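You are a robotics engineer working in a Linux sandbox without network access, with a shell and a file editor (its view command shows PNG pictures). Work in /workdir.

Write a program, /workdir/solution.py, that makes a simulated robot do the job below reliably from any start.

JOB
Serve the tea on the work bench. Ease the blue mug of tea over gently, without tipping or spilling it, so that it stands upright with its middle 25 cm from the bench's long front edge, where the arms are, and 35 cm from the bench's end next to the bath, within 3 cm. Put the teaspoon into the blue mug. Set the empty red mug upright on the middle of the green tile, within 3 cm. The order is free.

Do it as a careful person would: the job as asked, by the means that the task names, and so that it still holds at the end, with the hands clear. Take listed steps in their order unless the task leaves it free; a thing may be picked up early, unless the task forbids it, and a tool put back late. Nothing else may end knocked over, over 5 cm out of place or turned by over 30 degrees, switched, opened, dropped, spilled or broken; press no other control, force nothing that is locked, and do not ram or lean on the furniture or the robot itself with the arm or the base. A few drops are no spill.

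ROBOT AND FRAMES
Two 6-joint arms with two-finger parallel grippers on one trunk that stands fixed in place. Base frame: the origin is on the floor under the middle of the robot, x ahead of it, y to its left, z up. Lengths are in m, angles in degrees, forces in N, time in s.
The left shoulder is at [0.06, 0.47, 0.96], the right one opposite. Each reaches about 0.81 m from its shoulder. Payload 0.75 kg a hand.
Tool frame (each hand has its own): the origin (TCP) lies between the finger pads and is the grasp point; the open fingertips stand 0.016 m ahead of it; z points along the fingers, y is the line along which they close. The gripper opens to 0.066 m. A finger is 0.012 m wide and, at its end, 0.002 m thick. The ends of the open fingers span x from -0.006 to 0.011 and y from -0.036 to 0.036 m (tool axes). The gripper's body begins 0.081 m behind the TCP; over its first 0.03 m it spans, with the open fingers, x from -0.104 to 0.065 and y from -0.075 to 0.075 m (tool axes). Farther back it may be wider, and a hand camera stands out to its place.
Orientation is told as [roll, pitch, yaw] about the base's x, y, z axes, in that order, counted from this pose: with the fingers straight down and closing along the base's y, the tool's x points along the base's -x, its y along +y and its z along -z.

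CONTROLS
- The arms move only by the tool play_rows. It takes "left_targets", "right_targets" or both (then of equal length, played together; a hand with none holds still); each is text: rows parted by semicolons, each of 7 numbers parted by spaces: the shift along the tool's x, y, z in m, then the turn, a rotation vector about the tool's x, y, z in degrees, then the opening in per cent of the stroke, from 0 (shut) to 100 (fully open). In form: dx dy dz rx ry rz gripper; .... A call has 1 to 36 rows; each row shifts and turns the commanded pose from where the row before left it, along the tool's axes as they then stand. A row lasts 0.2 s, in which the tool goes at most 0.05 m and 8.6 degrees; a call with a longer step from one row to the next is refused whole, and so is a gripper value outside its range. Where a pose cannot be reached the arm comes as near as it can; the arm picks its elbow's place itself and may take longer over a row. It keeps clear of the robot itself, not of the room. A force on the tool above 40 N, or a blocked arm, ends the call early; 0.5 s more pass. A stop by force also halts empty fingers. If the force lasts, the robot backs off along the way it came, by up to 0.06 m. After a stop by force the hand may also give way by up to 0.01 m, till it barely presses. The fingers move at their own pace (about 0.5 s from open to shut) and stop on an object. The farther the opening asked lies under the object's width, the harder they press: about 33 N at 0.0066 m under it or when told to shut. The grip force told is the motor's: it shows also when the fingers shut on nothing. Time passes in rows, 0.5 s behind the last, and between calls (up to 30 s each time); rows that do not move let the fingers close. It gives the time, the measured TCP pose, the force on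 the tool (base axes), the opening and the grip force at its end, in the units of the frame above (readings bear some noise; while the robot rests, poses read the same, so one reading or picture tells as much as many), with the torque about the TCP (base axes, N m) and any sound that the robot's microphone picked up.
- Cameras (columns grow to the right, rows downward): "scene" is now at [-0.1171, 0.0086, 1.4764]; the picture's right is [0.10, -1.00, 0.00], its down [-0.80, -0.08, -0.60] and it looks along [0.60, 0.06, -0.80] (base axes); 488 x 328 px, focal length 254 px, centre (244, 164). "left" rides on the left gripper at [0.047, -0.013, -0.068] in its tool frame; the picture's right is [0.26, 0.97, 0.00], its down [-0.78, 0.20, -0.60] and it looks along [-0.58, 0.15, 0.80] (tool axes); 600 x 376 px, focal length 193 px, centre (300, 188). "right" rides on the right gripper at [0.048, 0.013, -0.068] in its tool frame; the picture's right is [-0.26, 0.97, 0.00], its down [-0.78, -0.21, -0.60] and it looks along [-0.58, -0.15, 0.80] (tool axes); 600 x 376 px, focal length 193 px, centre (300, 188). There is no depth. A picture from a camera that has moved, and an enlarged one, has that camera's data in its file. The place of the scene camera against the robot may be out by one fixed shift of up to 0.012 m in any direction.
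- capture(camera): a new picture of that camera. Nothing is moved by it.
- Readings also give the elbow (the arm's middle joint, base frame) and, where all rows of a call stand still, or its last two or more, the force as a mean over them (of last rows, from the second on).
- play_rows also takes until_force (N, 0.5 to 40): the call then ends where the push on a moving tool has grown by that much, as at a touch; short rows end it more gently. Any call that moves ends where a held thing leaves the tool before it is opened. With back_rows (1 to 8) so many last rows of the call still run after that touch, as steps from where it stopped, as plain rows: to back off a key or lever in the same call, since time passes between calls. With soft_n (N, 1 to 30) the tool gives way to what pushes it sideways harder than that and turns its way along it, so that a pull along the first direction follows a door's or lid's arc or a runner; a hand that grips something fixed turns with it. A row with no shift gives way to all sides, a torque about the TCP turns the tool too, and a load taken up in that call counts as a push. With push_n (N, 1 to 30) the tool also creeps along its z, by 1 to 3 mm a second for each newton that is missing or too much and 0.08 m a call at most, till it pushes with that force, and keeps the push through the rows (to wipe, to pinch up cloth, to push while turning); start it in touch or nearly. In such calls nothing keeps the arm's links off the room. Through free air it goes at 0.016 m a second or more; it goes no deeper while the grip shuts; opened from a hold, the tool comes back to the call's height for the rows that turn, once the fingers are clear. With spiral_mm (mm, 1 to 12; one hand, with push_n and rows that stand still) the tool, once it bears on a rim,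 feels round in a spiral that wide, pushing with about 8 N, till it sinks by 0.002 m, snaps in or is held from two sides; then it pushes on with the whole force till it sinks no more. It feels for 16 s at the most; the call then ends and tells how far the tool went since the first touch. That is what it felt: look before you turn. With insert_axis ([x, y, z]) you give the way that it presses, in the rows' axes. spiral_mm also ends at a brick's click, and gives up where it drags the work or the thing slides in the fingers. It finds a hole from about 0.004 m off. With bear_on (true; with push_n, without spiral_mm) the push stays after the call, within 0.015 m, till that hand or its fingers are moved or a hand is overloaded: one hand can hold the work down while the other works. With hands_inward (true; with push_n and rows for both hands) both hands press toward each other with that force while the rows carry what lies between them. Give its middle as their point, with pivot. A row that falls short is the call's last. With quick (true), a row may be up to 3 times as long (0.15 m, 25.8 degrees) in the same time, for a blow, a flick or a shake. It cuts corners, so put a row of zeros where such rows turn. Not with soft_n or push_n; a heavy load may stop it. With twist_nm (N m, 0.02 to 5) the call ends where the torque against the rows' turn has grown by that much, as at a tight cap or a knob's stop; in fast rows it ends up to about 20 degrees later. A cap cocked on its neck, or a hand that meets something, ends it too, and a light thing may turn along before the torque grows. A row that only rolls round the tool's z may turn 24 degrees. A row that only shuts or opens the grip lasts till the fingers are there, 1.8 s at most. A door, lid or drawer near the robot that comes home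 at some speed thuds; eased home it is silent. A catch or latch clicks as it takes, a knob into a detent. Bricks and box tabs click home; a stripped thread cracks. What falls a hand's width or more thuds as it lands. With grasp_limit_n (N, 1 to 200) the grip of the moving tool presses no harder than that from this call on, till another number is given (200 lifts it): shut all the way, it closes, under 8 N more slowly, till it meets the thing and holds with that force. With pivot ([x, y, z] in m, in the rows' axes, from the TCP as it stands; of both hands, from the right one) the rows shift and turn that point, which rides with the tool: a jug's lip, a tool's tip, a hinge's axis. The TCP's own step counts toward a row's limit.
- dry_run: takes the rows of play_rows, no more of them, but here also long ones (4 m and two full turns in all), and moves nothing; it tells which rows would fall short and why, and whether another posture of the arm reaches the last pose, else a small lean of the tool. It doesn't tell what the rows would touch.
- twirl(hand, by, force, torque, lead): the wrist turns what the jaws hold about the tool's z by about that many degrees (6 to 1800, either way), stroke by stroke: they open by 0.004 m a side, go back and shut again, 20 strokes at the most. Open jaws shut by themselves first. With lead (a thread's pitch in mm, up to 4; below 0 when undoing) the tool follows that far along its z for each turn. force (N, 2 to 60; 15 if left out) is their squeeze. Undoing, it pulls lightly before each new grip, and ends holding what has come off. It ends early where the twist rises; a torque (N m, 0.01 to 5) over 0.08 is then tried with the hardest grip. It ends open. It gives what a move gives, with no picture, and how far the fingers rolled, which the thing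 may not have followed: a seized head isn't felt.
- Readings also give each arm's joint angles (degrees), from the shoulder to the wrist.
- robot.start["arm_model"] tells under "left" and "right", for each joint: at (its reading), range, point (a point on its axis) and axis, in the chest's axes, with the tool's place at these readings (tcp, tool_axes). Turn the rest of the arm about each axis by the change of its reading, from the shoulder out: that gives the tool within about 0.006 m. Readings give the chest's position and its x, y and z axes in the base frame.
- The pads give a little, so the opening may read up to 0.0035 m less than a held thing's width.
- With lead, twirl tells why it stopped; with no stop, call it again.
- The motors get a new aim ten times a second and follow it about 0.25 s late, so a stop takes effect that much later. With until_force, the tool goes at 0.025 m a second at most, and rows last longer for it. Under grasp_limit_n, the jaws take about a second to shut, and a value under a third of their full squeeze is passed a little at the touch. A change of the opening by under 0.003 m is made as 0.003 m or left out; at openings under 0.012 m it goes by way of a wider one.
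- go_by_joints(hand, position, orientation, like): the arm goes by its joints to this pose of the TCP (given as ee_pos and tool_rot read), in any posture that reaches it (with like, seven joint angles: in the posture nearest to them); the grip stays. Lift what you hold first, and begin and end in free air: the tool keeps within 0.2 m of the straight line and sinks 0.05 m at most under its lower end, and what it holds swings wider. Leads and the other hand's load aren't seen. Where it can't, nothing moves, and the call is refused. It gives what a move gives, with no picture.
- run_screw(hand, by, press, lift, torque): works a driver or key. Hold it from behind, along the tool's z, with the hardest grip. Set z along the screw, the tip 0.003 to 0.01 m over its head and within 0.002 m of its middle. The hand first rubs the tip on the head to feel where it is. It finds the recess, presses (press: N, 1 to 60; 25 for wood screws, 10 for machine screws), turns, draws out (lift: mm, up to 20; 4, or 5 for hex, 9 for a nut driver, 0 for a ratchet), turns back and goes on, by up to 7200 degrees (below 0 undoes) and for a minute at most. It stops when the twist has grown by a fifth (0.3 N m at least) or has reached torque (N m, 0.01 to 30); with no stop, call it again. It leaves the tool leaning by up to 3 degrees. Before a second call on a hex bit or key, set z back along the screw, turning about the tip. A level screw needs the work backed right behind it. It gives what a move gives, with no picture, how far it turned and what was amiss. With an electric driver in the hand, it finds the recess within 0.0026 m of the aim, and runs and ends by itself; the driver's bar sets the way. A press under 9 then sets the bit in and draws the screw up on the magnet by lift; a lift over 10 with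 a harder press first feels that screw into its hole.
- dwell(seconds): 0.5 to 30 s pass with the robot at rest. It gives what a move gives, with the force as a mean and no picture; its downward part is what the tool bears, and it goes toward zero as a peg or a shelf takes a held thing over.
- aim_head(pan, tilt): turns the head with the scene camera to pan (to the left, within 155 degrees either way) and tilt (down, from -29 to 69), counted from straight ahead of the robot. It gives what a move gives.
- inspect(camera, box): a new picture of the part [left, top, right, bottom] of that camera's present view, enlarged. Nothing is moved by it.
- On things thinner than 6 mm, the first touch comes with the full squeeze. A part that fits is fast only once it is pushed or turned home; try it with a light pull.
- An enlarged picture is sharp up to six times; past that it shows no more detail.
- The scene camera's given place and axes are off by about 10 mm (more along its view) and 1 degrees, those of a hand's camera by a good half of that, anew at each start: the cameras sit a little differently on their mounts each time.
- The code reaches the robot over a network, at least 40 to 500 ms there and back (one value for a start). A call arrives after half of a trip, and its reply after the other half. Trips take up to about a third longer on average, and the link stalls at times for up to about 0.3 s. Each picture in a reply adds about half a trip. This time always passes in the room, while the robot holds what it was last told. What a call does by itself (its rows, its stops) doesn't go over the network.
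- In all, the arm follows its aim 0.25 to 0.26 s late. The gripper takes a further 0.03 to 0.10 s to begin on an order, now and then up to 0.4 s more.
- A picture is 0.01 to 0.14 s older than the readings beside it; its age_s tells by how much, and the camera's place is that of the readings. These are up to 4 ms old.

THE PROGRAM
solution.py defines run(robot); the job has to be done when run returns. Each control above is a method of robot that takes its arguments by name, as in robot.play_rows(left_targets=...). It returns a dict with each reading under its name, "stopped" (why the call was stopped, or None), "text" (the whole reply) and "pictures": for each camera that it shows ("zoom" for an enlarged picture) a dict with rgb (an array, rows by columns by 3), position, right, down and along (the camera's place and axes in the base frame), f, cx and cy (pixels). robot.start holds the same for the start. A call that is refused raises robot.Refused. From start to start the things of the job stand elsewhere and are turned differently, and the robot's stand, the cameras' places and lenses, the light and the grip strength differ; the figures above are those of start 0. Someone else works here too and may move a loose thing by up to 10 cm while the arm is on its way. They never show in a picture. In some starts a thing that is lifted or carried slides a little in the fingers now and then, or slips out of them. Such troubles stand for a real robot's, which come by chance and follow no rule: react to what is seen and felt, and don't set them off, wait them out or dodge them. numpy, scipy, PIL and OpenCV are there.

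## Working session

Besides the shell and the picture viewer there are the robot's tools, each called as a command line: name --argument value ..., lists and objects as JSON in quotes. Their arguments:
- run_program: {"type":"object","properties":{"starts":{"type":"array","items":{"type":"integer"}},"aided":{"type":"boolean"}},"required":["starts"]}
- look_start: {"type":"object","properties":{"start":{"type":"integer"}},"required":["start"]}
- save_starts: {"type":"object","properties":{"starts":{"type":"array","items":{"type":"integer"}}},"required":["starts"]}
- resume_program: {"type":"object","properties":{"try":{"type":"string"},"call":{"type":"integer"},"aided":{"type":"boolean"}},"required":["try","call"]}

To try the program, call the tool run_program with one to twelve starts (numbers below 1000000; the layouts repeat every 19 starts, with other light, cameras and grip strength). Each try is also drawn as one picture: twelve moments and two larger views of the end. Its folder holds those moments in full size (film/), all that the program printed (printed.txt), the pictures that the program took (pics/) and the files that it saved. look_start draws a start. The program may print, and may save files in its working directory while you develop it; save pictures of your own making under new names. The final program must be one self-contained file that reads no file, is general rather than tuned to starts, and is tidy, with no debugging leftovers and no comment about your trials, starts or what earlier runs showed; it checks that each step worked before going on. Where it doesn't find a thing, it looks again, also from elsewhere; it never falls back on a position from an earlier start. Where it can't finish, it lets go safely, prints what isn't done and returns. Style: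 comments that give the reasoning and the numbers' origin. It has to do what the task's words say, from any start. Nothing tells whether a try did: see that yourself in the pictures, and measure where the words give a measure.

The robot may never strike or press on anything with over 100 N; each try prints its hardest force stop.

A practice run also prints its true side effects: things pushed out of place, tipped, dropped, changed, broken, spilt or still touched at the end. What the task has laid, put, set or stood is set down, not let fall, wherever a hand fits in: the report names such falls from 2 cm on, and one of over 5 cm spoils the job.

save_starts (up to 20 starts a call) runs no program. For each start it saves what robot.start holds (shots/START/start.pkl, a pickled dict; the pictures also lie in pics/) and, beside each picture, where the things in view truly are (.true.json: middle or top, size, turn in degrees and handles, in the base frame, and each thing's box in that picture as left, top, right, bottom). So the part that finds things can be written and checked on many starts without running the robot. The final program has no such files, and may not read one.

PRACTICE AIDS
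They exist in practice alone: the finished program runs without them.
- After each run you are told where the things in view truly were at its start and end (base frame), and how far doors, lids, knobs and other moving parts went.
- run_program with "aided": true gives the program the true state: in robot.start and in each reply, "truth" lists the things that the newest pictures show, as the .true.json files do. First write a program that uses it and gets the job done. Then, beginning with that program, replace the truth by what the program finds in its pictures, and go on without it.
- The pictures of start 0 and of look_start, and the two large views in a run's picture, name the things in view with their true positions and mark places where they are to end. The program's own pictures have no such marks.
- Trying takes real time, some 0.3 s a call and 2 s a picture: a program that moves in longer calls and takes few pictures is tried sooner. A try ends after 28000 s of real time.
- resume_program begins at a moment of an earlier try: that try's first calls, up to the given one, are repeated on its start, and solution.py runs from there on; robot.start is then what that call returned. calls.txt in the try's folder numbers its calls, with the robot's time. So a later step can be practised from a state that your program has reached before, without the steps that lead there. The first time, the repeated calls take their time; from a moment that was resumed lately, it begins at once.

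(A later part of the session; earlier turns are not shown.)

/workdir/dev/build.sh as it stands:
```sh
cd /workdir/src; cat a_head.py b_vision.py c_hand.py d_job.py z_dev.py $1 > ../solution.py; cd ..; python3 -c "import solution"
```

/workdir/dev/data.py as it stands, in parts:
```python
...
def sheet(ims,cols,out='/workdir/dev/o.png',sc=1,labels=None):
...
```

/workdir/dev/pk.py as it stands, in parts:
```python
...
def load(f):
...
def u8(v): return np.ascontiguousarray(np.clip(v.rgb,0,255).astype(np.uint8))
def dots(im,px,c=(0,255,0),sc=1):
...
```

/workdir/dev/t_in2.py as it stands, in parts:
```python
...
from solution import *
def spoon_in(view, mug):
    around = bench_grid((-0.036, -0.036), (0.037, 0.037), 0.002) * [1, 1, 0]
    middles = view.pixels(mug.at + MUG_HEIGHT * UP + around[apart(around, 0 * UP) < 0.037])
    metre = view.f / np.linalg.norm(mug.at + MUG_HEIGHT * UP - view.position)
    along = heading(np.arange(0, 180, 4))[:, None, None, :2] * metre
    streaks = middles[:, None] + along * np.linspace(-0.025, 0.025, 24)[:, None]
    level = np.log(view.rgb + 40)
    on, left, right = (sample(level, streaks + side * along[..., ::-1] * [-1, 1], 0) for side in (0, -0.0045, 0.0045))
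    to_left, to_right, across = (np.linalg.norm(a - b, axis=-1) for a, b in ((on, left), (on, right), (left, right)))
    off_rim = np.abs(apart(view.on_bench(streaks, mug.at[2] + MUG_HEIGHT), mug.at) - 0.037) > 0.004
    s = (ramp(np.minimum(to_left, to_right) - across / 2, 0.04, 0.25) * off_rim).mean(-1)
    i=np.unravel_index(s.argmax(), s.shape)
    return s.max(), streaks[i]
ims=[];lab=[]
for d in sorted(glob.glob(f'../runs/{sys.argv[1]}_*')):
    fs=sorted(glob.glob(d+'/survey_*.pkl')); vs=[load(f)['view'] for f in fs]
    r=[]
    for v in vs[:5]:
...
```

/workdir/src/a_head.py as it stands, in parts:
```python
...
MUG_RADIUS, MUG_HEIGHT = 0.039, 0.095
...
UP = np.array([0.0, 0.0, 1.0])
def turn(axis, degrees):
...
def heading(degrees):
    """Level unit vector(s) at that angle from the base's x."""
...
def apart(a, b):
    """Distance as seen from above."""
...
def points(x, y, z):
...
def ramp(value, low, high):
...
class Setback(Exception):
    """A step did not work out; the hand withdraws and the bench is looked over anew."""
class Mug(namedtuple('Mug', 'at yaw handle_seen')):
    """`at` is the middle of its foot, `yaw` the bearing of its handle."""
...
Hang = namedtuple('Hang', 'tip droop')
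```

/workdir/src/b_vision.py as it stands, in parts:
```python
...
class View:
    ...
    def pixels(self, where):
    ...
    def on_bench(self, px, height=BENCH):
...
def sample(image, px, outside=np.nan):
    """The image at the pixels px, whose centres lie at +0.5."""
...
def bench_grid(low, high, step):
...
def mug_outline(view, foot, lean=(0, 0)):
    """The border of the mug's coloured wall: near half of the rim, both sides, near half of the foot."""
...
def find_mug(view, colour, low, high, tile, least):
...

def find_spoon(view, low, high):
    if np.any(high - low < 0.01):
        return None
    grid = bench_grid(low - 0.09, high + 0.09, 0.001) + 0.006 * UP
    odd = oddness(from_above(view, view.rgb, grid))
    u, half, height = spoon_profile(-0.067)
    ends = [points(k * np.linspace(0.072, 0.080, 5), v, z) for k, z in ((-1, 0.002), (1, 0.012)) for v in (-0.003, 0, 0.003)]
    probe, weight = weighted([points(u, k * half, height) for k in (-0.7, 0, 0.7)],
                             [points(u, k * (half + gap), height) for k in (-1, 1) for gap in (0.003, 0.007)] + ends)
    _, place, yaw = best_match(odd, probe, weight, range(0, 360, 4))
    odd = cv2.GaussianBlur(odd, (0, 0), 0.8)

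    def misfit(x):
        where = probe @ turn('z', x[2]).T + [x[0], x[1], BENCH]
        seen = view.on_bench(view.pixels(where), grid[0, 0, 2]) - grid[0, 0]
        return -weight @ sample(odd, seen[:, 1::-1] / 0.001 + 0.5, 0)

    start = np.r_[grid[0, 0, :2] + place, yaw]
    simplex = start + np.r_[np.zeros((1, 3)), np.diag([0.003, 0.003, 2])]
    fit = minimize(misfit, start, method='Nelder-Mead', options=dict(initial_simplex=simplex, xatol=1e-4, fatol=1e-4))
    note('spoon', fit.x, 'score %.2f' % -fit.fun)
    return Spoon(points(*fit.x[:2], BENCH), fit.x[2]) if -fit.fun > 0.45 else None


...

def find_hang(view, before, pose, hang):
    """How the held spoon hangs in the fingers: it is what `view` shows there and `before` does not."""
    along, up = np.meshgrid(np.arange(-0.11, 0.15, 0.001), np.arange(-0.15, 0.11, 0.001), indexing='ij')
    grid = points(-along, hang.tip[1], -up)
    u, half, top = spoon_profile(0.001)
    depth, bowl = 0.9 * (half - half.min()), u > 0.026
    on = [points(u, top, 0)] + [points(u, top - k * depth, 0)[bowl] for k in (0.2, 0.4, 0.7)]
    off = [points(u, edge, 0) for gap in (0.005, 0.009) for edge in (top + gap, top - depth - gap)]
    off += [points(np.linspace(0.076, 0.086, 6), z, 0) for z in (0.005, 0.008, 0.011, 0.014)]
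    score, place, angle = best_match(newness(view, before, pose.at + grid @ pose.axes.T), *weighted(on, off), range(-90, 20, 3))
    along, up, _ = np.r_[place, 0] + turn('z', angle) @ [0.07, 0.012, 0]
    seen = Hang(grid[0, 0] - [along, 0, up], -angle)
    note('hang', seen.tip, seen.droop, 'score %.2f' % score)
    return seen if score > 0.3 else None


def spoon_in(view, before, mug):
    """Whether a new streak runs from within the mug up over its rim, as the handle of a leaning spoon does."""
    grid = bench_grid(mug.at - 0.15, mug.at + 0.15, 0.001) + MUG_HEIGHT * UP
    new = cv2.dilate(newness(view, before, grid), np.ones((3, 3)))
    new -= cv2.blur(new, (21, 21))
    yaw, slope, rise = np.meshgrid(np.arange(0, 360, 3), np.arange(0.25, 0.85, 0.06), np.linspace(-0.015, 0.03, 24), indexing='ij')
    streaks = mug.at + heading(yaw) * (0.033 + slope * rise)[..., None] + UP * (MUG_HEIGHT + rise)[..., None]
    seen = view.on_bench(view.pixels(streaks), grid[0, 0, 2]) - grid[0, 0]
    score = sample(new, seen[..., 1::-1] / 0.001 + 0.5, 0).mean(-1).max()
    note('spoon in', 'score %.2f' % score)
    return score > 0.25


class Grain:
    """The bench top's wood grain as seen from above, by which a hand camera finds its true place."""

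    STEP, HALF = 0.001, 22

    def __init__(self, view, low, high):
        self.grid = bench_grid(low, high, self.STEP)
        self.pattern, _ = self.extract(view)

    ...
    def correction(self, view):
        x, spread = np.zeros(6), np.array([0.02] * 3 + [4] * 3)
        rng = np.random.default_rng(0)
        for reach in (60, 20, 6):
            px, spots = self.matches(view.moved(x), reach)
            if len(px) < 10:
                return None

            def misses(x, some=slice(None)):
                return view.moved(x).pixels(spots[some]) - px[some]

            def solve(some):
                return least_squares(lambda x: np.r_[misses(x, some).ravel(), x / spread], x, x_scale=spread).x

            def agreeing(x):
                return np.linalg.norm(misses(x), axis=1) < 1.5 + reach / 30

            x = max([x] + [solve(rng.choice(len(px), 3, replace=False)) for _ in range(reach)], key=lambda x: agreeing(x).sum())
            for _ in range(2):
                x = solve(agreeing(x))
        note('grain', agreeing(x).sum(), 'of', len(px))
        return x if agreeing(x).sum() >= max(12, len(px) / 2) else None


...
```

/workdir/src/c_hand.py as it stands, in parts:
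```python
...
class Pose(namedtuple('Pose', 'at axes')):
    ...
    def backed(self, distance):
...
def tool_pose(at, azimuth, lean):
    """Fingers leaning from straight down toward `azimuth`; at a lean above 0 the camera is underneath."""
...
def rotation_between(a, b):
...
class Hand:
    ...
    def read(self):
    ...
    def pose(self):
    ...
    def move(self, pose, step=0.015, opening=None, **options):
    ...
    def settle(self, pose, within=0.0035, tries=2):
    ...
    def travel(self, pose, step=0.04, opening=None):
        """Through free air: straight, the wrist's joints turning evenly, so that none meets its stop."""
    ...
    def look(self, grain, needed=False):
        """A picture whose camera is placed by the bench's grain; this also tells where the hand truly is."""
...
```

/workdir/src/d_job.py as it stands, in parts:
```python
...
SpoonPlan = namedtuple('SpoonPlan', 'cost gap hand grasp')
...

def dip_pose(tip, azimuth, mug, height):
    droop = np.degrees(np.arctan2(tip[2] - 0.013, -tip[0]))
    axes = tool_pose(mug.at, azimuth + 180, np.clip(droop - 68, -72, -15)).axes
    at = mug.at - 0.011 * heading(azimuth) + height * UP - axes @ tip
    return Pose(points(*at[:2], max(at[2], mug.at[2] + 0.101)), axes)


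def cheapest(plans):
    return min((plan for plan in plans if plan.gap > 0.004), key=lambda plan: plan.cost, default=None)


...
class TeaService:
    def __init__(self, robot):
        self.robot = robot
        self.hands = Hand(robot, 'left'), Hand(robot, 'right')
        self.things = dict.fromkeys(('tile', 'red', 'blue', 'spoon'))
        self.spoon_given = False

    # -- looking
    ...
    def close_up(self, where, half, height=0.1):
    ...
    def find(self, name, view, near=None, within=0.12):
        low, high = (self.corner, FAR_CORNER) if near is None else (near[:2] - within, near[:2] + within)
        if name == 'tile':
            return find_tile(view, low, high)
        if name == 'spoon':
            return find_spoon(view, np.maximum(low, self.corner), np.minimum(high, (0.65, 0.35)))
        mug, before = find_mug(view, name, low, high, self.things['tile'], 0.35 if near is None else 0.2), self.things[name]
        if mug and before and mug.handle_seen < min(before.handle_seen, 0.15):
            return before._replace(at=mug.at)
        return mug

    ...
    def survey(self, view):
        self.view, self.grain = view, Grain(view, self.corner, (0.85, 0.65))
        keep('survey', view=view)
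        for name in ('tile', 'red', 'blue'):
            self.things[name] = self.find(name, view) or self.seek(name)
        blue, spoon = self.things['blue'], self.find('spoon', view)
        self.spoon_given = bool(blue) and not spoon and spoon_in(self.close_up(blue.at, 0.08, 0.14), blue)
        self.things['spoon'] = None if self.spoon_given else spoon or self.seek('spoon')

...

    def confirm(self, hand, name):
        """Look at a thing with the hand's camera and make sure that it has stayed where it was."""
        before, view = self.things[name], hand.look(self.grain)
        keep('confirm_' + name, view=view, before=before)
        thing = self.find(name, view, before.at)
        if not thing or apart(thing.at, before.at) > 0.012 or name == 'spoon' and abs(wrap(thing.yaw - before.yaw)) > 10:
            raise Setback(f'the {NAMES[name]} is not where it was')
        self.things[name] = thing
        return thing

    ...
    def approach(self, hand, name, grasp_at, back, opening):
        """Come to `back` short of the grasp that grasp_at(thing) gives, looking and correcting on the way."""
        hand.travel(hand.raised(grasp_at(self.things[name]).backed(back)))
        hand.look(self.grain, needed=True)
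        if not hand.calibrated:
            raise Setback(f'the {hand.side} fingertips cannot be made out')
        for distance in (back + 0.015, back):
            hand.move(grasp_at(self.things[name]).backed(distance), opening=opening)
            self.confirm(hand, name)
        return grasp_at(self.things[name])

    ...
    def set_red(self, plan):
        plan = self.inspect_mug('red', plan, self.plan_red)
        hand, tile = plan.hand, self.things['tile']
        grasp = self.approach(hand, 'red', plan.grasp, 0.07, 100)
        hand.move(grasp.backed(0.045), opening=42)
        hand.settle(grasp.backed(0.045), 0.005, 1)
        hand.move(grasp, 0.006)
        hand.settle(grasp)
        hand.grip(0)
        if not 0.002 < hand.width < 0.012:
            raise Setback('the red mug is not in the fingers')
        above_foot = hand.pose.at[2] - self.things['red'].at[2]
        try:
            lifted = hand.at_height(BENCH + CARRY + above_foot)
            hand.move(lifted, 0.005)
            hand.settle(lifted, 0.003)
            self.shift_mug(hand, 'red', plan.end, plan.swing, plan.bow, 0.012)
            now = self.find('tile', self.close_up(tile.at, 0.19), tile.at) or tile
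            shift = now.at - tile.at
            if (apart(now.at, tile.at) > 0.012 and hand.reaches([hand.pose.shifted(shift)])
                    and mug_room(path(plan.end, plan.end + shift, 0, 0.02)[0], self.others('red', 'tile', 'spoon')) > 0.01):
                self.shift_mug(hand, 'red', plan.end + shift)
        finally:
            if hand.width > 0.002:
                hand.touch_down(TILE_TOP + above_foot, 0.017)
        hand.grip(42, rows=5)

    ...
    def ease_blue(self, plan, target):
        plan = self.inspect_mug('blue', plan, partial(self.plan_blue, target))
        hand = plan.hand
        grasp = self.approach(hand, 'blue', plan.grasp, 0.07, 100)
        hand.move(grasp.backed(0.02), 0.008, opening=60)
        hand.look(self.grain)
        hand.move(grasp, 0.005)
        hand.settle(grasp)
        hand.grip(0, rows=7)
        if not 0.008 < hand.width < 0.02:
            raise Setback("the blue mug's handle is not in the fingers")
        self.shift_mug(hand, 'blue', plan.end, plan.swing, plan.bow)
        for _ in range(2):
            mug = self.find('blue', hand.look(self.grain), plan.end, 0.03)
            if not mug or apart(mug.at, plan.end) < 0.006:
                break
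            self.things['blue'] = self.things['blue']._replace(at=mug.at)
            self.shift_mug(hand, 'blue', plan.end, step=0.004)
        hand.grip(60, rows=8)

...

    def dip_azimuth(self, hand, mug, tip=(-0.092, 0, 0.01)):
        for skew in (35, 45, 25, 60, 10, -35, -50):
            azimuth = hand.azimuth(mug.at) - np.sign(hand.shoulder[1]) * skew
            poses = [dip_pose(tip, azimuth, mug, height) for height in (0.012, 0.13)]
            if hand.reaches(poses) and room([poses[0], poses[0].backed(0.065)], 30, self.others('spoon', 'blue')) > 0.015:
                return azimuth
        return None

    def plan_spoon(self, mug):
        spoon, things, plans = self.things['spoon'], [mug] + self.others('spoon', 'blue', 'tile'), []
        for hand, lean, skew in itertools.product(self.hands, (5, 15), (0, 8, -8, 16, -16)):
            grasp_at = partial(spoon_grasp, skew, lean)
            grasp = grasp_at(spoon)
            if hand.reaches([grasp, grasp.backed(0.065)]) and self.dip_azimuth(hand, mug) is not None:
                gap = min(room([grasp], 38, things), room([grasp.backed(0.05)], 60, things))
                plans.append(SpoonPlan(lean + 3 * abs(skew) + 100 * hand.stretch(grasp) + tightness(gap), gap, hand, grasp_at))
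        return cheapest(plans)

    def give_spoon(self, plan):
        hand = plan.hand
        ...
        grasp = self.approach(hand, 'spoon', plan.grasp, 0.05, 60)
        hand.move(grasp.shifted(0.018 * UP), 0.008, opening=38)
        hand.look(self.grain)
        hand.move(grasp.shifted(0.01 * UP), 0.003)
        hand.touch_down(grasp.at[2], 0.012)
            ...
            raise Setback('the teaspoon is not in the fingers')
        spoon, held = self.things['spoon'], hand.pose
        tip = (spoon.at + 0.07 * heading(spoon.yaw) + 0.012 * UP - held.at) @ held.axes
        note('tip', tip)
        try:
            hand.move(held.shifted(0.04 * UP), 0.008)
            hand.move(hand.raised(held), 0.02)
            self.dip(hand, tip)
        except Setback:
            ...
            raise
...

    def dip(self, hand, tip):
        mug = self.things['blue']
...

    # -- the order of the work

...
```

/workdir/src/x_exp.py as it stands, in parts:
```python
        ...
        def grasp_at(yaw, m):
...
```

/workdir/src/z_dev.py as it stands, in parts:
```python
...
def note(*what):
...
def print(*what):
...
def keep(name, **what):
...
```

View /workdir/dev/o.png

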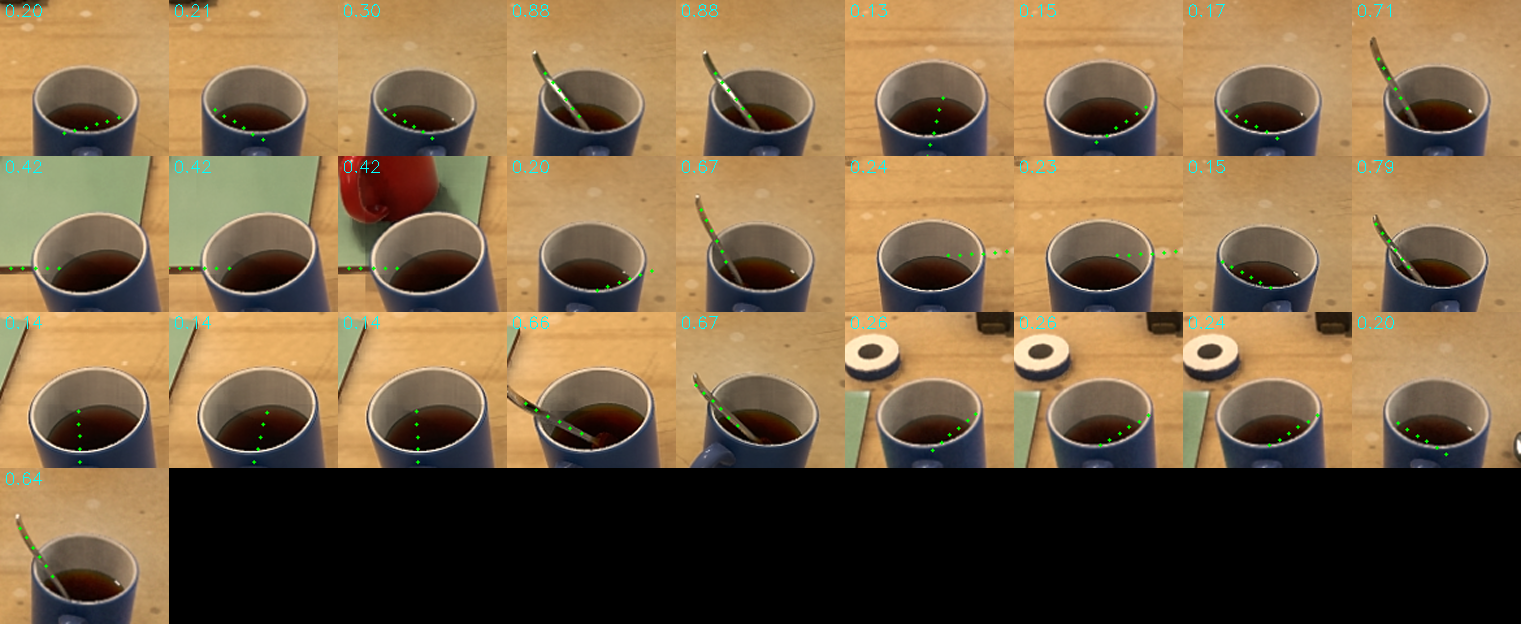

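```bash
cd /workdir/dev; cat > t_conf.py <<'E'
from pk import *
out=[]
S.note=lambda *a: out.append(' '.join(str(np.round(x,3)) if isinstance(x,np.ndarray) else str(x) for x in a))
ims=[];lab=[]
name=sys.argv[2]
for f in sorted(glob.glob(f'../runs/{sys.argv[1]}/confirm_{name}_*.pkl')):
    d=load(f); v=d['view']; b=S.Mug(*d['before']); out.clear()
    m=S.find_mug(v,name,b.at[:2]-.12,b.at[:2]+.12,None,.0)
    im=u8(v)
    if m: dots(im,S.mug_outline(v,m.at)[0])
    print(f[8:],out[-1:] , m and (1000*(m.at-b.at)).round())
    ims.append(im); lab.append(f.split('/')[2][4:]+f[-8:-4])
sheet(ims[-18:],3*2,labels=lab[-18:],sc=.45)
E
python3 t_conf.py '013_*' red
```

```text
013_start1/confirm_red_012.pkl ['red mug [ 0.433  0.292  0.86   0.111 -0.117] score 0.50 handle -180 0.32'] [ 0. -2. -0.]
013_start1/confirm_red_016.pkl ['red mug [ 0.433  0.292  0.86   0.019 -0.093] score 0.48 handle -180 0.41'] [-0.  1.  0.]
013_start1/confirm_red_018.pkl ['red mug [ 0.433  0.293  0.86   0.049 -0.013] score 0.49 handle -180 0.41'] [-0.  0.  0.]
013_start16/confirm_red_012.pkl ['red mug [ 0.318  0.34   0.86  -0.436  0.479] score 0.50 handle -180 0.45'] [-0. -2. -0.]
013_start16/confirm_red_016.pkl ['red mug [ 0.317  0.341  0.86  -0.052  0.255] score 0.46 handle -178 0.09'] [-1.  1.  0.]
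013_start16/confirm_red_018.pkl ['red mug [0.317 0.341 0.86  0.026 0.105] score 0.49 handle -178 0.20'] [ 0. -0. -0.]
013_start2/confirm_red_012.pkl ['red mug [ 0.351  0.413  0.86  -0.029 -0.203] score 0.57 handle -180 0.34'] [ 0. -2. -0.]
013_start2/confirm_red_016.pkl ['red mug [ 0.35   0.413  0.86  -0.324 -0.21 ] score 0.44 handle -176 0.04'] [-1.  1.  0.]
013_start2/confirm_red_018.pkl ['red mug [ 0.35   0.413  0.86  -0.207 -0.231] score 0.44 handle -178 0.10'] [ 0. -0.  0.]
013_start2/confirm_red_035.pkl ['red mug [ 0.338  0.36   0.86  -0.418  0.363] score 0.49 handle -178 0.35'] [-0. -3. -0.]
013_start2/confirm_red_039.pkl ['red mug [ 0.338  0.361  0.86  -0.175 -0.123] score 0.42 handle -180 0.08'] [-0.  1.  0.]
013_start2/confirm_red_041.pkl ['red mug [ 0.338  0.361  0.86  -0.276 -0.186] score 0.45 handle -180 0.16'] [ 0. -0.  0.]
013_start3/confirm_red_012.pkl ['red mug [ 0.41   0.188  0.86  -0.494  0.246] score 0.53 handle -180 0.51'] [-1. -3.  0.]
013_start3/confirm_red_016.pkl ['red mug [ 0.409  0.188  0.86  -0.217  0.464] score 0.27 handle -176 0.06'] [-1.  1.  0.]
013_start3/confirm_red_018.pkl ['red mug [ 0.41   0.189  0.86  -0.065 -0.226] score 0.38 handle -178 0.10'] [1. 0. 0.]
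013_start4/confirm_red_012.pkl ['red mug [ 0.284  0.361  0.86  -0.531  0.228] score 0.52 handle -180 0.35'] [ 0. -2. -0.]
013_start4/confirm_red_016.pkl ['red mug [ 0.283  0.362  0.86  -0.153  0.335] score 0.39 handle 178 0.08'] [-1.  1.  0.]
013_start4/confirm_red_018.pkl ['red mug [ 0.284  0.355  0.86  -0.055 -0.147] score 0.47 handle -180 0.23'] [ 1. -7.  0.]
013_start4/confirm_red_035.pkl ['red mug [ 0.292  0.265  0.86  -0.583  0.466] score 0.52 handle -176 0.49'] [-0. -3. -0.]
013_start4/confirm_red_039.pkl ['red mug [ 0.292  0.267  0.86  -0.29  -0.152] score 0.39 handle -176 0.17'] [0. 1. 0.]
013_start4/confirm_red_041.pkl ['red mug [ 0.292  0.267  0.86  -0.264 -0.276] score 0.46 handle -176 0.28'] [ 0. -0. -0.]
013_start5/confirm_red_012.pkl ['red mug [ 0.377  0.215  0.86  -0.475  0.387] score 0.59 handle -180 0.50'] [-1. -3. -0.]
013_start5/confirm_red_016.pkl ['red mug [ 0.377  0.216  0.86  -0.137 -0.146] score 0.53 handle -180 0.33'] [-0.  1.  0.]
013_start5/confirm_red_018.pkl ['red mug [ 0.377  0.216  0.86  -0.24  -0.208] score 0.57 handle -180 0.38'] [0. 0. 0.]
013_start5/confirm_red_035.pkl ['red mug [ 0.294  0.202  0.86  -0.392  0.142] score 0.60 handle -180 0.53'] [-1. -2. -0.]
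013_start5/confirm_red_039.pkl ['red mug [ 0.294  0.202  0.86  -0.027 -0.063] score 0.52 handle -180 0.46'] [-1.  0.  0.]
013_start5/confirm_red_041.pkl ['red mug [ 0.294  0.203  0.86  -0.149 -0.21 ] score 0.55 handle -180 0.56'] [0. 0. 0.]
```

View /workdir/dev/o.png

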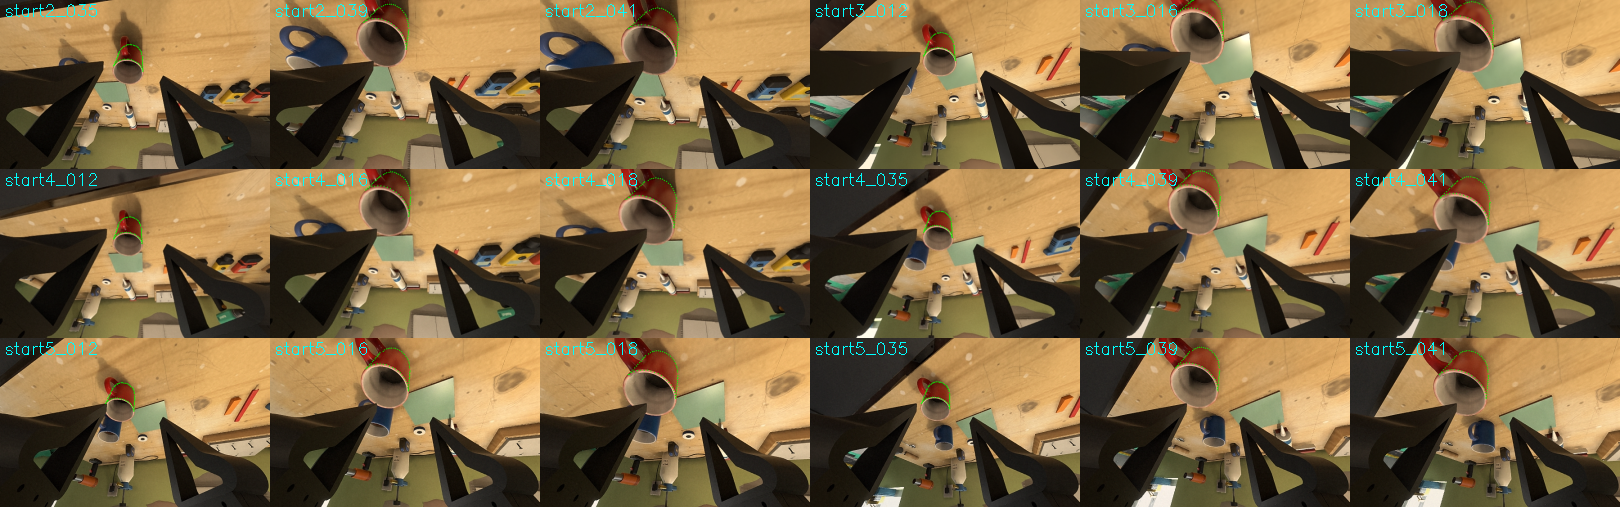

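```bash
cd /workdir/src; python3 - <<'E'
s=open('b_vision.py').read()
a=s.index('def spoon_in'); b=s.index('class Grain')
s=s[:a]+'''def spoon_in(view, mug):
    """Whether a thin straight streak, the handle of a leaning spoon, runs across the mug's opening."""
    opening = bench_grid(mug.at - 0.036, mug.at + 0.037, 0.002) + MUG_HEIGHT * UP
    middles = view.pixels(opening[apart(opening, mug.at) < 0.037])
    metre = view.f / np.linalg.norm(opening[0, 0] - view.position)
    along = heading(np.arange(0, 180, 4))[:, None, None, :2] * metre
    streaks = middles[:, None] + along * np.linspace(-0.025, 0.025, 24)[:, None]
    level = np.log(view.rgb + 40)
    on, left, right = (sample(level, streaks + side * along[..., ::-1] * [-1, 1], 0) for side in (0, -0.0045, 0.0045))
    to_left, to_right, across = (np.linalg.norm(a - b, axis=-1) for a, b in ((on, left), (on, right), (left, right)))
    off_rim = np.abs(apart(view.on_bench(streaks, opening[0, 0, 2]), mug.at) - 0.037) > 0.004
    score = (ramp(np.minimum(to_left, to_right) - across / 2, 0.04, 0.25) * off_rim).mean(-1).max()
    note('spoon in', 'score %.2f' % score)
    return score > 0.45


'''+s[b:]
s=s.replace("def find_spoon(view, low, high):","def find_spoon(view, low, high, least):").replace("if -fit.fun > 0.45 else None","if -fit.fun > least else None")
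s=s.replace("return x if agreeing(x).sum() >= max(12, len(px) / 2) else None","return x if agreeing(x).sum() >= max(20, 2 / 3 * len(px)) else None")
s=s.replace('''    note('hang', seen.tip, seen.droop, 'score %.2f' % score)
    return seen if score > 0.3 else None''','''    beside_fingers = (turn('y', -seen.droop) @ (seen.tip - [0.003, 0, 0.012]))[2] + 0.008
    note('hang', seen.tip, seen.droop, 'score %.2f' % score, 'beside %.3f' % beside_fingers)
    return seen if score > 0.3 and abs(beside_fingers) < 0.015 else None''')
open('b_vision.py','w').write(s)

s=open('d_job.py').read()
a=s.index('def dip_pose'); b=s.index('def cheapest')
s=s[:a]+'''def dip_pose(hang, azimuth, mug, height):
    axes = tool_pose(mug.at, azimuth + 180, np.clip(hang.droop - 80, -72, -15)).axes
    at = mug.at - 0.010 * heading(azimuth) + height * UP - axes @ hang.tip
    return Pose(points(*at[:2], max(at[2], mug.at[2] + 0.101)), axes)


def hang_from(grasp, spoon):
    """How a spoon will hang that is taken from the bench with the hand at `grasp`."""
    tip = spoon.at + 0.07 * heading(spoon.yaw) + 0.012 * UP
    return Hang((tip - grasp.at) @ grasp.axes, np.degrees(np.arcsin(heading(spoon.yaw) @ grasp.axes[:, 2])))


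'''+s[b:]
s=s.replace("        self.spoon_given = False\n","        self.spoon_lifted = self.spoon_given = False\n")
s=s.replace("return find_spoon(view, np.maximum(low, self.corner), np.minimum(high, (0.65, 0.35)))",
 "return find_spoon(view, np.maximum(low, self.corner + 0.02), np.minimum(high, (0.65, 0.35)), 0.5 if near is None else 0.35)")
s=s.replace("self.spoon_given = bool(blue) and not spoon and spoon_in(self.close_up(blue.at, 0.08, 0.14), blue)",
 "self.spoon_given = not spoon and (self.spoon_given or self.spoon_lifted and blue and spoon_in(view, blue))")
s=s.replace("def confirm(self, hand, name):","def confirm(self, hand, name, slack=0.012):").replace("apart(thing.at, before.at) > 0.012 or name","apart(thing.at, before.at) > slack or name")
s=s.replace('''        for distance in (back + 0.015, back):
            hand.move(grasp_at(self.things[name]).backed(distance), opening=opening)
            self.confirm(hand, name)
''','''        for distance, slack in ((back + 0.015, 0.012), (back, 0.006)):
            hand.move(grasp_at(self.things[name]).backed(distance), opening=opening)
            self.confirm(hand, name, slack)
''')
s=s.replace('''        hand.settle(grasp.backed(0.045), 0.005, 1)
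        hand.move(grasp, 0.006)
''','''        hand.settle(grasp.backed(0.045), 0.005, 1)
        self.confirm(hand, 'red', 0.006)
        hand.move(grasp, 0.006)
''')
s=s.replace('''        hand.move(grasp.backed(0.02), 0.008, opening=60)
        hand.look(self.grain)
''','''        hand.move(grasp.backed(0.035), 0.008, opening=60)
        self.confirm(hand, 'blue', 0.006)
''')
s=s.replace('''opening=38)
        hand.look(self.grain)
''','''opening=38)
        self.confirm(hand, 'spoon', 0.006)
''')
s=s.replace("def dip_azimuth(self, hand, mug, tip=(-0.092, 0, 0.01)):","def dip_azimuth(self, hand, mug, hang):")
s=s.replace("poses = [dip_pose(tip, azimuth, mug, height)","poses = [dip_pose(hang, azimuth, mug, height)")
s=s.replace("itertools.product(self.hands, (5, 15), (0, 8, -8, 16, -16))","itertools.product(self.hands, (18, 8), (0, 8, -8, 16, -16))")
s=s.replace("self.dip_azimuth(hand, mug) is not None","self.dip_azimuth(hand, mug, hang_from(grasp, spoon)) is not None")
s=s.replace("SpoonPlan(lean + 3 * abs(skew)","SpoonPlan(3 * abs(skew) - lean")
s=s.replace('''        spoon, held = self.things['spoon'], hand.pose
        tip = (spoon.at + 0.07 * heading(spoon.yaw) + 0.012 * UP - held.at) @ held.axes
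        note('tip', tip)
''','''        held, self.spoon_lifted = hand.pose, True
''')
s=s.replace("self.dip(hand, tip)","self.dip(hand, hang_from(held, self.things['spoon']))")
a=s.index('    def dip(self'); b=s.index('    # -- the order')
s=s[:a]+'''    def dip(self, hand, hang):
        mug = self.things['blue']
        note('hang from', hang)
        for _ in range(4):
            azimuth = self.dip_azimuth(hand, mug, hang)
            if azimuth is None:
                raise Setback('the teaspoon cannot be brought over the blue mug')
            hand.travel(dip_pose(hang, azimuth, mug, MUG_HEIGHT + 0.035), 0.03)
            hand.look(self.grain)
            if hand.width < 0.0005:
                raise Setback('the teaspoon has slipped from the fingers')
            view = self.close_up(mug.at, 0.15, 0.24)
            keep('held', view=view, pose=hand.pose, tip=hang.tip, truth=SPY.truth.get('teaspoon'), mug=mug)
            mug, hang = self.find('blue', view, mug.at), find_hang(view, self.view, hand.pose, hang) or hang
            if not mug:
                raise Setback('the blue mug is out of sight')
            entry = dip_pose(hang, azimuth, mug, MUG_HEIGHT + 0.01)
            if apart(hand.pose.at, entry.at) < 0.025 and np.linalg.norm(rotation_between(hand.pose.axes, entry.axes)) < 12:
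                break
        else:
            raise Setback('the teaspoon does not come to hang over the blue mug')
        hand.move(entry, 0.006)
        hand.settle(entry, 0.004)
        hand.move(dip_pose(hang, azimuth, mug, 0.05), 0.008)
        hand.move(dip_pose(hang, azimuth, mug, 0.012), 0.005)
        keep('down', view=self.close_up(mug.at, 0.12, 0.2), pose=hand.pose, mug=mug)

'''+s[b:]
open('d_job.py','w').write(s)
E
sh ../dev/build.sh; cd ../dev; python3 t_hang.py 013 2>&1 | head -8; grep -h "grain" ../runs/013_*/log.txt | awk '{print $2"/"$4}' | sort -n | head -20 | tr '\n' ' '; grep -h "   spoon \[" ../runs/013_*/log.txt | awk '{print $NF}' | sort -n | tr '\n' ' '
```

```text
013_start1/held_089.pkl [-0.09   0.001  0.01 ] hang [-0.091  0.001 -0.009] 12 score 0.64 beside -0.032 true tilt 76
013_start1/held_092.pkl [-0.09   0.001  0.01 ] hang [-0.095  0.001  0.013] 9 score 0.46 beside -0.006 true tilt 76
013_start16/held_088.pkl [-0.091  0.002  0.011] hang [-0.087  0.002  0.019] 9 score 0.65 beside 0.001 true tilt 81
013_start2/held_116.pkl [-0.086  0.002  0.012] hang [-0.079  0.002  0.021] 12 score 0.61 beside -0.000 true tilt 78
013_start3/held_089.pkl [-0.087  0.001  0.011] hang [-0.087  0.001  0.013] 9 score 0.61 beside -0.005 true tilt 74
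013_start4/held_084.pkl [-0.089 -0.015  0.011] hang [-0.079 -0.015  0.007] 12 score 0.68 beside -0.014 true tilt 76
013_start5/held_113.pkl [-0.089  0.003  0.026] hang [-0.09   0.003  0.028] 18 score 0.64 beside -0.005 true tilt 72
Traceback (most recent call last):
12/23 26/28 38/42 40/45 42/47 43/51 49/50 59/65 69/71 70/75 70/76 74/92 76/83 78/78 78/79 79/83 80/85 81/84 83/96 84/88 0.15 0.15 0.16 0.16 0.16 0.29 0.34 0.37 0.41 0.42 0.43 0.46 0.46 0.46 0.47 0.47 0.47 0.58 0.59 0.59 0.59 0.60 0.63 0.68 0.72 0.73 0.74 0.74 0.74 0.74 0.76 0.76 0.76 0.76 0.76 0.76 0.76 0.76 0.76 0.77 0.78 0.79 0.80 0.81 0.81 0.82 0.83 0.83 0.84 
```

```bash
cd /workdir/src; python3 - <<'E'
s=open('b_vision.py').read()
s=s.replace('''    beside_fingers = (turn('y', -seen.droop) @ (seen.tip - [0.003, 0, 0.012]))[2] + 0.008
    note('hang', seen.tip, seen.droop, 'score %.2f' % score, 'beside %.3f' % beside_fingers)
    return seen if score > 0.3 and abs(beside_fingers) < 0.015 else None''','''    note('hang', seen.tip, seen.droop, 'score %.2f' % score)
    return seen if score > 0.3 else None''')
s=s.replace("grid = points(-along, hang.tip[1], -up)","grid = points(-along, 0, -up)").replace("def find_hang(view, before, pose, hang):","def find_hang(view, before, pose):")
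open('b_vision.py','w').write(s)
s=open('d_job.py').read()
s=s.replace("Hang((tip - grasp.at) @ grasp.axes,","Hang((tip - grasp.at) @ grasp.axes * [1, 0, 1],").replace("find_hang(view, self.view, hand.pose, hang)","find_hang(view, self.view, hand.pose)")
open('d_job.py','w').write(s)
E
sh ../dev/build.sh; python3 -m pyflakes ../solution.py 2>&1 | head
```

```text
python3.13: No module named pyflakes
```

run_program --starts '[6,7,8,9,10,11]' --aided true

```text
start 6: the program ran to its end; ended at 178 s after 121 calls; force stops 0; side effects: none; picture: runs/014_start6/film.png
truly, at the start (base frame, m): mug middle [0.444, 0.018, 0.907], turned 180.0 degrees; work bench top [0.64, 0.37, 0.86], turned -180.0 degrees; teaspoon middle [0.417, -0.319, 0.867], turned 99.0 degrees; mug middle [0.424, 0.24, 0.907], turned 180.0 degrees; wall tile middle [0.57, 0.2, 0.863], turned -180.0 degrees; roller wheel middle [0.535, -0.33, 0.881], turned to 0.0 degrees (shut 0.0, open 360.0)
truly, at the end (base frame, m): mug middle [0.492, -0.125, 0.907], turned 175.0 degrees; work bench top [0.64, 0.37, 0.86], turned -180.0 degrees; teaspoon middle [0.526, -0.109, 0.932], turned -153.0 degrees; mug middle [0.565, 0.196, 0.914], turned -177.0 degrees; wall tile middle [0.57, 0.2, 0.863], turned -180.0 degrees; roller wheel middle [0.535, -0.33, 0.881], turned to 0.0 degrees (shut 0.0, open 360.0); levelling wedge middle [0.61, 0.495, 0.868], turned -180.0 degrees
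truly, parts that move: roller wheel turns from 0 (shut) to 360 (open) degrees: 0 at the start, 0 to 0 on the way, 0 at the end; stud finder button slides from 0 (shut) to 3 (open) mm: -0 at the start, -0 to -0 on the way, -0 at the end; sealant gun trigger turns from 0 (shut) to 19 (open) degrees: -0 at the start, -0 to -0 on the way, -0 at the end; sprayer pump slides from 0 (shut) to 55 (open) mm: -0 at the start, -0 to -0 on the way, -0 at the end; board screw 3 slides from 0 (shut) to 20 (open) mm: 0 at the start, 0 to 0 on the way, 0 at the end; heat gun switch turns from 0 (shut) to 50 (open) degrees: -0 at the start, -0 to -0 on the way, -0 at the end
Setback: the teaspoon is not where it was
Not done: the teaspoon in the blue mug

start 7: the program ran to its end; ended at 150 s after 106 calls; force stops 0; side effects: none; picture: runs/014_start7/film.png
truly, at the start (base frame, m): mug middle [0.424, -0.124, 0.907], turned 180.0 degrees; work bench top [0.64, 0.32, 0.86], turned -180.0 degrees; teaspoon middle [0.362, -0.393, 0.867], turned -86.0 degrees; mug middle [0.399, 0.147, 0.907], turned 180.0 degrees; wall tile middle [0.57, 0.15, 0.863], turned -180.0 degrees; roller wheel middle [0.535, -0.38, 0.881], turned to 0.0 degrees (shut 0.0, open 360.0)
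truly, at the end (base frame, m): mug middle [0.491, -0.183, 0.907], turned -176.0 degrees; work bench top [0.64, 0.32, 0.86], turned -180.0 degrees; teaspoon middle [0.519, -0.163, 0.93], turned -112.0 degrees; mug middle [0.565, 0.144, 0.914], turned -165.0 degrees; wall tile middle [0.57, 0.15, 0.863], turned 180.0 degrees; roller wheel middle [0.535, -0.38, 0.881], turned to 0.0 degrees (shut 0.0, open 360.0); levelling wedge middle [0.61, 0.445, 0.868], turned -180.0 degrees; stud finder middle [0.6, 0.59, 0.874], turned -90.0 degrees
truly, parts that move: roller wheel turns from 0 (shut) to 360 (open) degrees: 0 at the start, 0 to 0 on the way, 0 at the end; stud finder button slides from 0 (shut) to 3 (open) mm: -0 at the start, -0 to -0 on the way, -0 at the end; damp meter button slides from 0 (shut) to 3 (open) mm: -0 at the start, -0 to -0 on the way, -0 at the end; board screw 4 slides from 0 (shut) to 20 (open) mm: 0 at the start, 0 to 0 on the way, 0 at the end; sealant gun trigger turns from 0 (shut) to 19 (open) degrees: -0 at the start, -0 to -0 on the way, -0 at the end; sprayer pump slides from 0 (shut) to 55 (open) mm: -0 at the start, -0 to -0 on the way, -0 at the end
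The tea is served.

start 8: the program ran to its end; ended at 216 s after 135 calls; force stops 0; side effects: none; picture: runs/014_start8/film.png
truly, at the start (base frame, m): mug middle [0.404, 0.0, 0.907], turned 180.0 degrees; work bench top [0.59, 0.32, 0.86], turned 180.0 degrees; teaspoon middle [0.288, -0.203, 0.867], turned 132.0 degrees; mug middle [0.348, 0.33, 0.907], turned 180.0 degrees; wall tile middle [0.426, 0.166, 0.863], turned 109.0 degrees; thread tape middle [0.64, 0.08, 0.868], turned 180.0 degrees; roller wheel middle [0.485, -0.38, 0.881], turned to 0.0 degrees (shut 0.0, open 360.0)
truly, at the end (base frame, m): mug middle [0.441, -0.179, 0.907], turned 170.0 degrees; work bench top [0.59, 0.32, 0.86], turned 180.0 degrees; teaspoon middle [0.468, -0.162, 0.931], turned -107.0 degrees; mug middle [0.419, 0.167, 0.914], turned 162.0 degrees; wall tile middle [0.426, 0.166, 0.863], turned 109.0 degrees; roller wheel middle [0.485, -0.38, 0.881], turned to 0.0 degrees (shut 0.0, open 360.0); stud finder button middle [0.542, 0.59, 0.891], slid to -0.0 (shut 0.0, open 0.003); levelling wedge middle [0.56, 0.445, 0.868], turned 180.0 degrees; stud finder middle [0.55, 0.59, 0.874], turned -90.0 degrees; carpenter's pencil middle [0.58, 0.49, 0.863], turned 180.0 degrees; damp meter button middle [0.542, 0.69, 0.891], slid to -0.0 (shut 0.0, open 0.003); damp meter middle [0.546, 0.69, 0.874], turned -90.0 degrees; seam roller middle [0.571, -0.392, 0.875], turned 180.0 degrees
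truly, parts that move: roller wheel turns from 0 (shut) to 360 (open) degrees: 0 at the start, 0 to 0 on the way, 0 at the end; stud finder button slides from 0 (shut) to 3 (open) mm: -0 at the start, -0 to -0 on the way, -0 at the end; damp meter button slides from 0 (shut) to 3 (open) mm: -0 at the start, -0 to -0 on the way, -0 at the end; sealant gun trigger turns from 0 (shut) to 19 (open) degrees: -0 at the start, -0 to -0 on the way, -0 at the end; sprayer pump slides from 0 (shut) to 55 (open) mm: -0 at the start, -0 to -0 on the way, -0 at the end
Setback: the right fingertips cannot be made out
Setback: the right fingertips cannot be made out
Setback: the right fingertips cannot be made out
The tea is served.

start 9: the program ran to its end; ended at 189 s after 127 calls; force stops 0; side effects: none; picture: runs/014_start9/film.png
truly, at the start (base frame, m): mug middle [0.466, 0.08, 0.907], turned 180.0 degrees; work bench top [0.64, 0.42, 0.86], turned -180.0 degrees; teaspoon middle [0.462, -0.283, 0.867], turned 113.0 degrees; mug middle [0.412, 0.413, 0.907], turned 180.0 degrees; wall tile middle [0.497, 0.251, 0.863], turned -53.0 degrees; roller wheel middle [0.535, -0.28, 0.881], turned to 0.0 degrees (shut 0.0, open 360.0)
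truly, at the end (base frame, m): mug middle [0.492, -0.074, 0.907], turned 149.0 degrees; work bench top [0.64, 0.42, 0.86], turned -180.0 degrees; teaspoon middle [0.512, -0.061, 0.931], turned -100.0 degrees; mug middle [0.492, 0.248, 0.914], turned 152.0 degrees; wall tile middle [0.497, 0.251, 0.863], turned -53.0 degrees; roller wheel middle [0.535, -0.28, 0.881], turned to 0.0 degrees (shut 0.0, open 360.0); levelling wedge middle [0.61, 0.545, 0.868], turned -180.0 degrees
truly, parts that move: roller wheel turns from 0 (shut) to 360 (open) degrees: 0 at the start, 0 to 0 on the way, 0 at the end; stud finder button slides from 0 (shut) to 3 (open) mm: -0 at the start, -0 to -0 on the way, -0 at the end; damp meter button slides from 0 (shut) to 3 (open) mm: -0 at the start, -0 to -0 on the way, -0 at the end; sealant gun trigger turns from 0 (shut) to 19 (open) degrees: -0 at the start, -0 to -0 on the way, -0 at the end; sprayer pump slides from 0 (shut) to 55 (open) mm: -0 at the start, -0 to -0 on the way, -0 at the end
Setback: the red mug is not where it was
The tea is served.

start 10: the program ran to its end; ended at 157 s after 116 calls; force stops 0; side effects: none; picture: runs/014_start10/film.png
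truly, at the start (base frame, m): mug middle [0.451, 0.118, 0.907], turned 180.0 degrees; work bench top [0.69, 0.37, 0.86], turned 180.0 degrees; teaspoon middle [0.396, -0.353, 0.867], turned -25.0 degrees; mug middle [0.38, 0.344, 0.907], turned 180.0 degrees; wall tile middle [0.62, 0.2, 0.863], turned 180.0 degrees
truly, at the end (base frame, m): mug middle [0.542, -0.121, 0.907], turned 130.0 degrees; work bench top [0.69, 0.37, 0.86], turned 180.0 degrees; teaspoon middle [0.563, -0.115, 0.931], turned -119.0 degrees; mug middle [0.617, 0.195, 0.914], turned -177.0 degrees; wall tile middle [0.62, 0.2, 0.863], turned 180.0 degrees; roller wheel middle [0.585, -0.33, 0.881], turned to 0.0 degrees (shut 0.0, open 360.0)
truly, parts that move: roller wheel turns from 0 (shut) to 360 (open) degrees: 0 at the start, 0 to 0 on the way, 0 at the end; stud finder button slides from 0 (shut) to 3 (open) mm: -0 at the start, -0 to -0 on the way, -0 at the end; damp meter button slides from 0 (shut) to 3 (open) mm: -0 at the start, -0 to -0 on the way, -0 at the end; sealant gun trigger turns from 0 (shut) to 19 (open) degrees: -0 at the start, -0 to -0 on the way, -0 at the end; board screw 2 slides from 0 (shut) to 20 (open) mm: 0 at the start, 0 to 0 on the way, 0 at the end; sprayer pump slides from 0 (shut) to 55 (open) mm: -0 at the start, -0 to -0 on the way, -0 at the end; heat gun switch turns from 0 (shut) to 50 (open) degrees: -0 at the start, -0 to -0 on the way, -0 at the end
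The tea is served.

start 11: the program ran to its end; ended at 163 s after 125 calls; force stops 0; side effects: none; picture: runs/014_start11/film.png
truly, at the start (base frame, m): mug middle [0.409, -0.075, 0.907], turned 180.0 degrees; work bench top [0.64, 0.37, 0.86], turned 180.0 degrees; teaspoon middle [0.367, -0.242, 0.867], turned 133.0 degrees; mug middle [0.361, 0.158, 0.907], turned 180.0 degrees; wall tile middle [0.57, 0.2, 0.863], turned 180.0 degrees; roller wheel middle [0.535, -0.33, 0.881], turned to 0.0 degrees (shut 0.0, open 360.0)
truly, at the end (base frame, m): mug middle [0.489, -0.125, 0.907], turned -178.0 degrees; work bench top [0.64, 0.37, 0.86], turned 180.0 degrees; mug middle [0.562, 0.199, 0.914], turned -177.0 degrees; wall tile middle [0.57, 0.2, 0.863], turned 180.0 degrees; roller wheel middle [0.535, -0.33, 0.881], turned to 0.0 degrees (shut 0.0, open 360.0); levelling wedge middle [0.61, 0.495, 0.868], turned 180.0 degrees
truly, parts that move: roller wheel turns from 0 (shut) to 360 (open) degrees: 0 at the start, 0 to 0 on the way, 0 at the end; stud finder button slides from 0 (shut) to 3 (open) mm: -0 at the start, -0 to -0 on the way, -0 at the end; board screw 4 slides from 0 (shut) to 20 (open) mm: 0 at the start, 0 to 0 on the way, 0 at the end; sealant gun trigger turns from 0 (shut) to 19 (open) degrees: -0 at the start, -0 to -0 on the way, -0 at the end; sprayer pump slides from 0 (shut) to 55 (open) mm: -0 at the start, -0 to -0 on the way, -0 at the end; heat gun switch turns from 0 (shut) to 50 (open) degrees: -0 at the start, -0 to -0 on the way, -0 at the end
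Setback: the red mug is not where it was
The tea is served.
```

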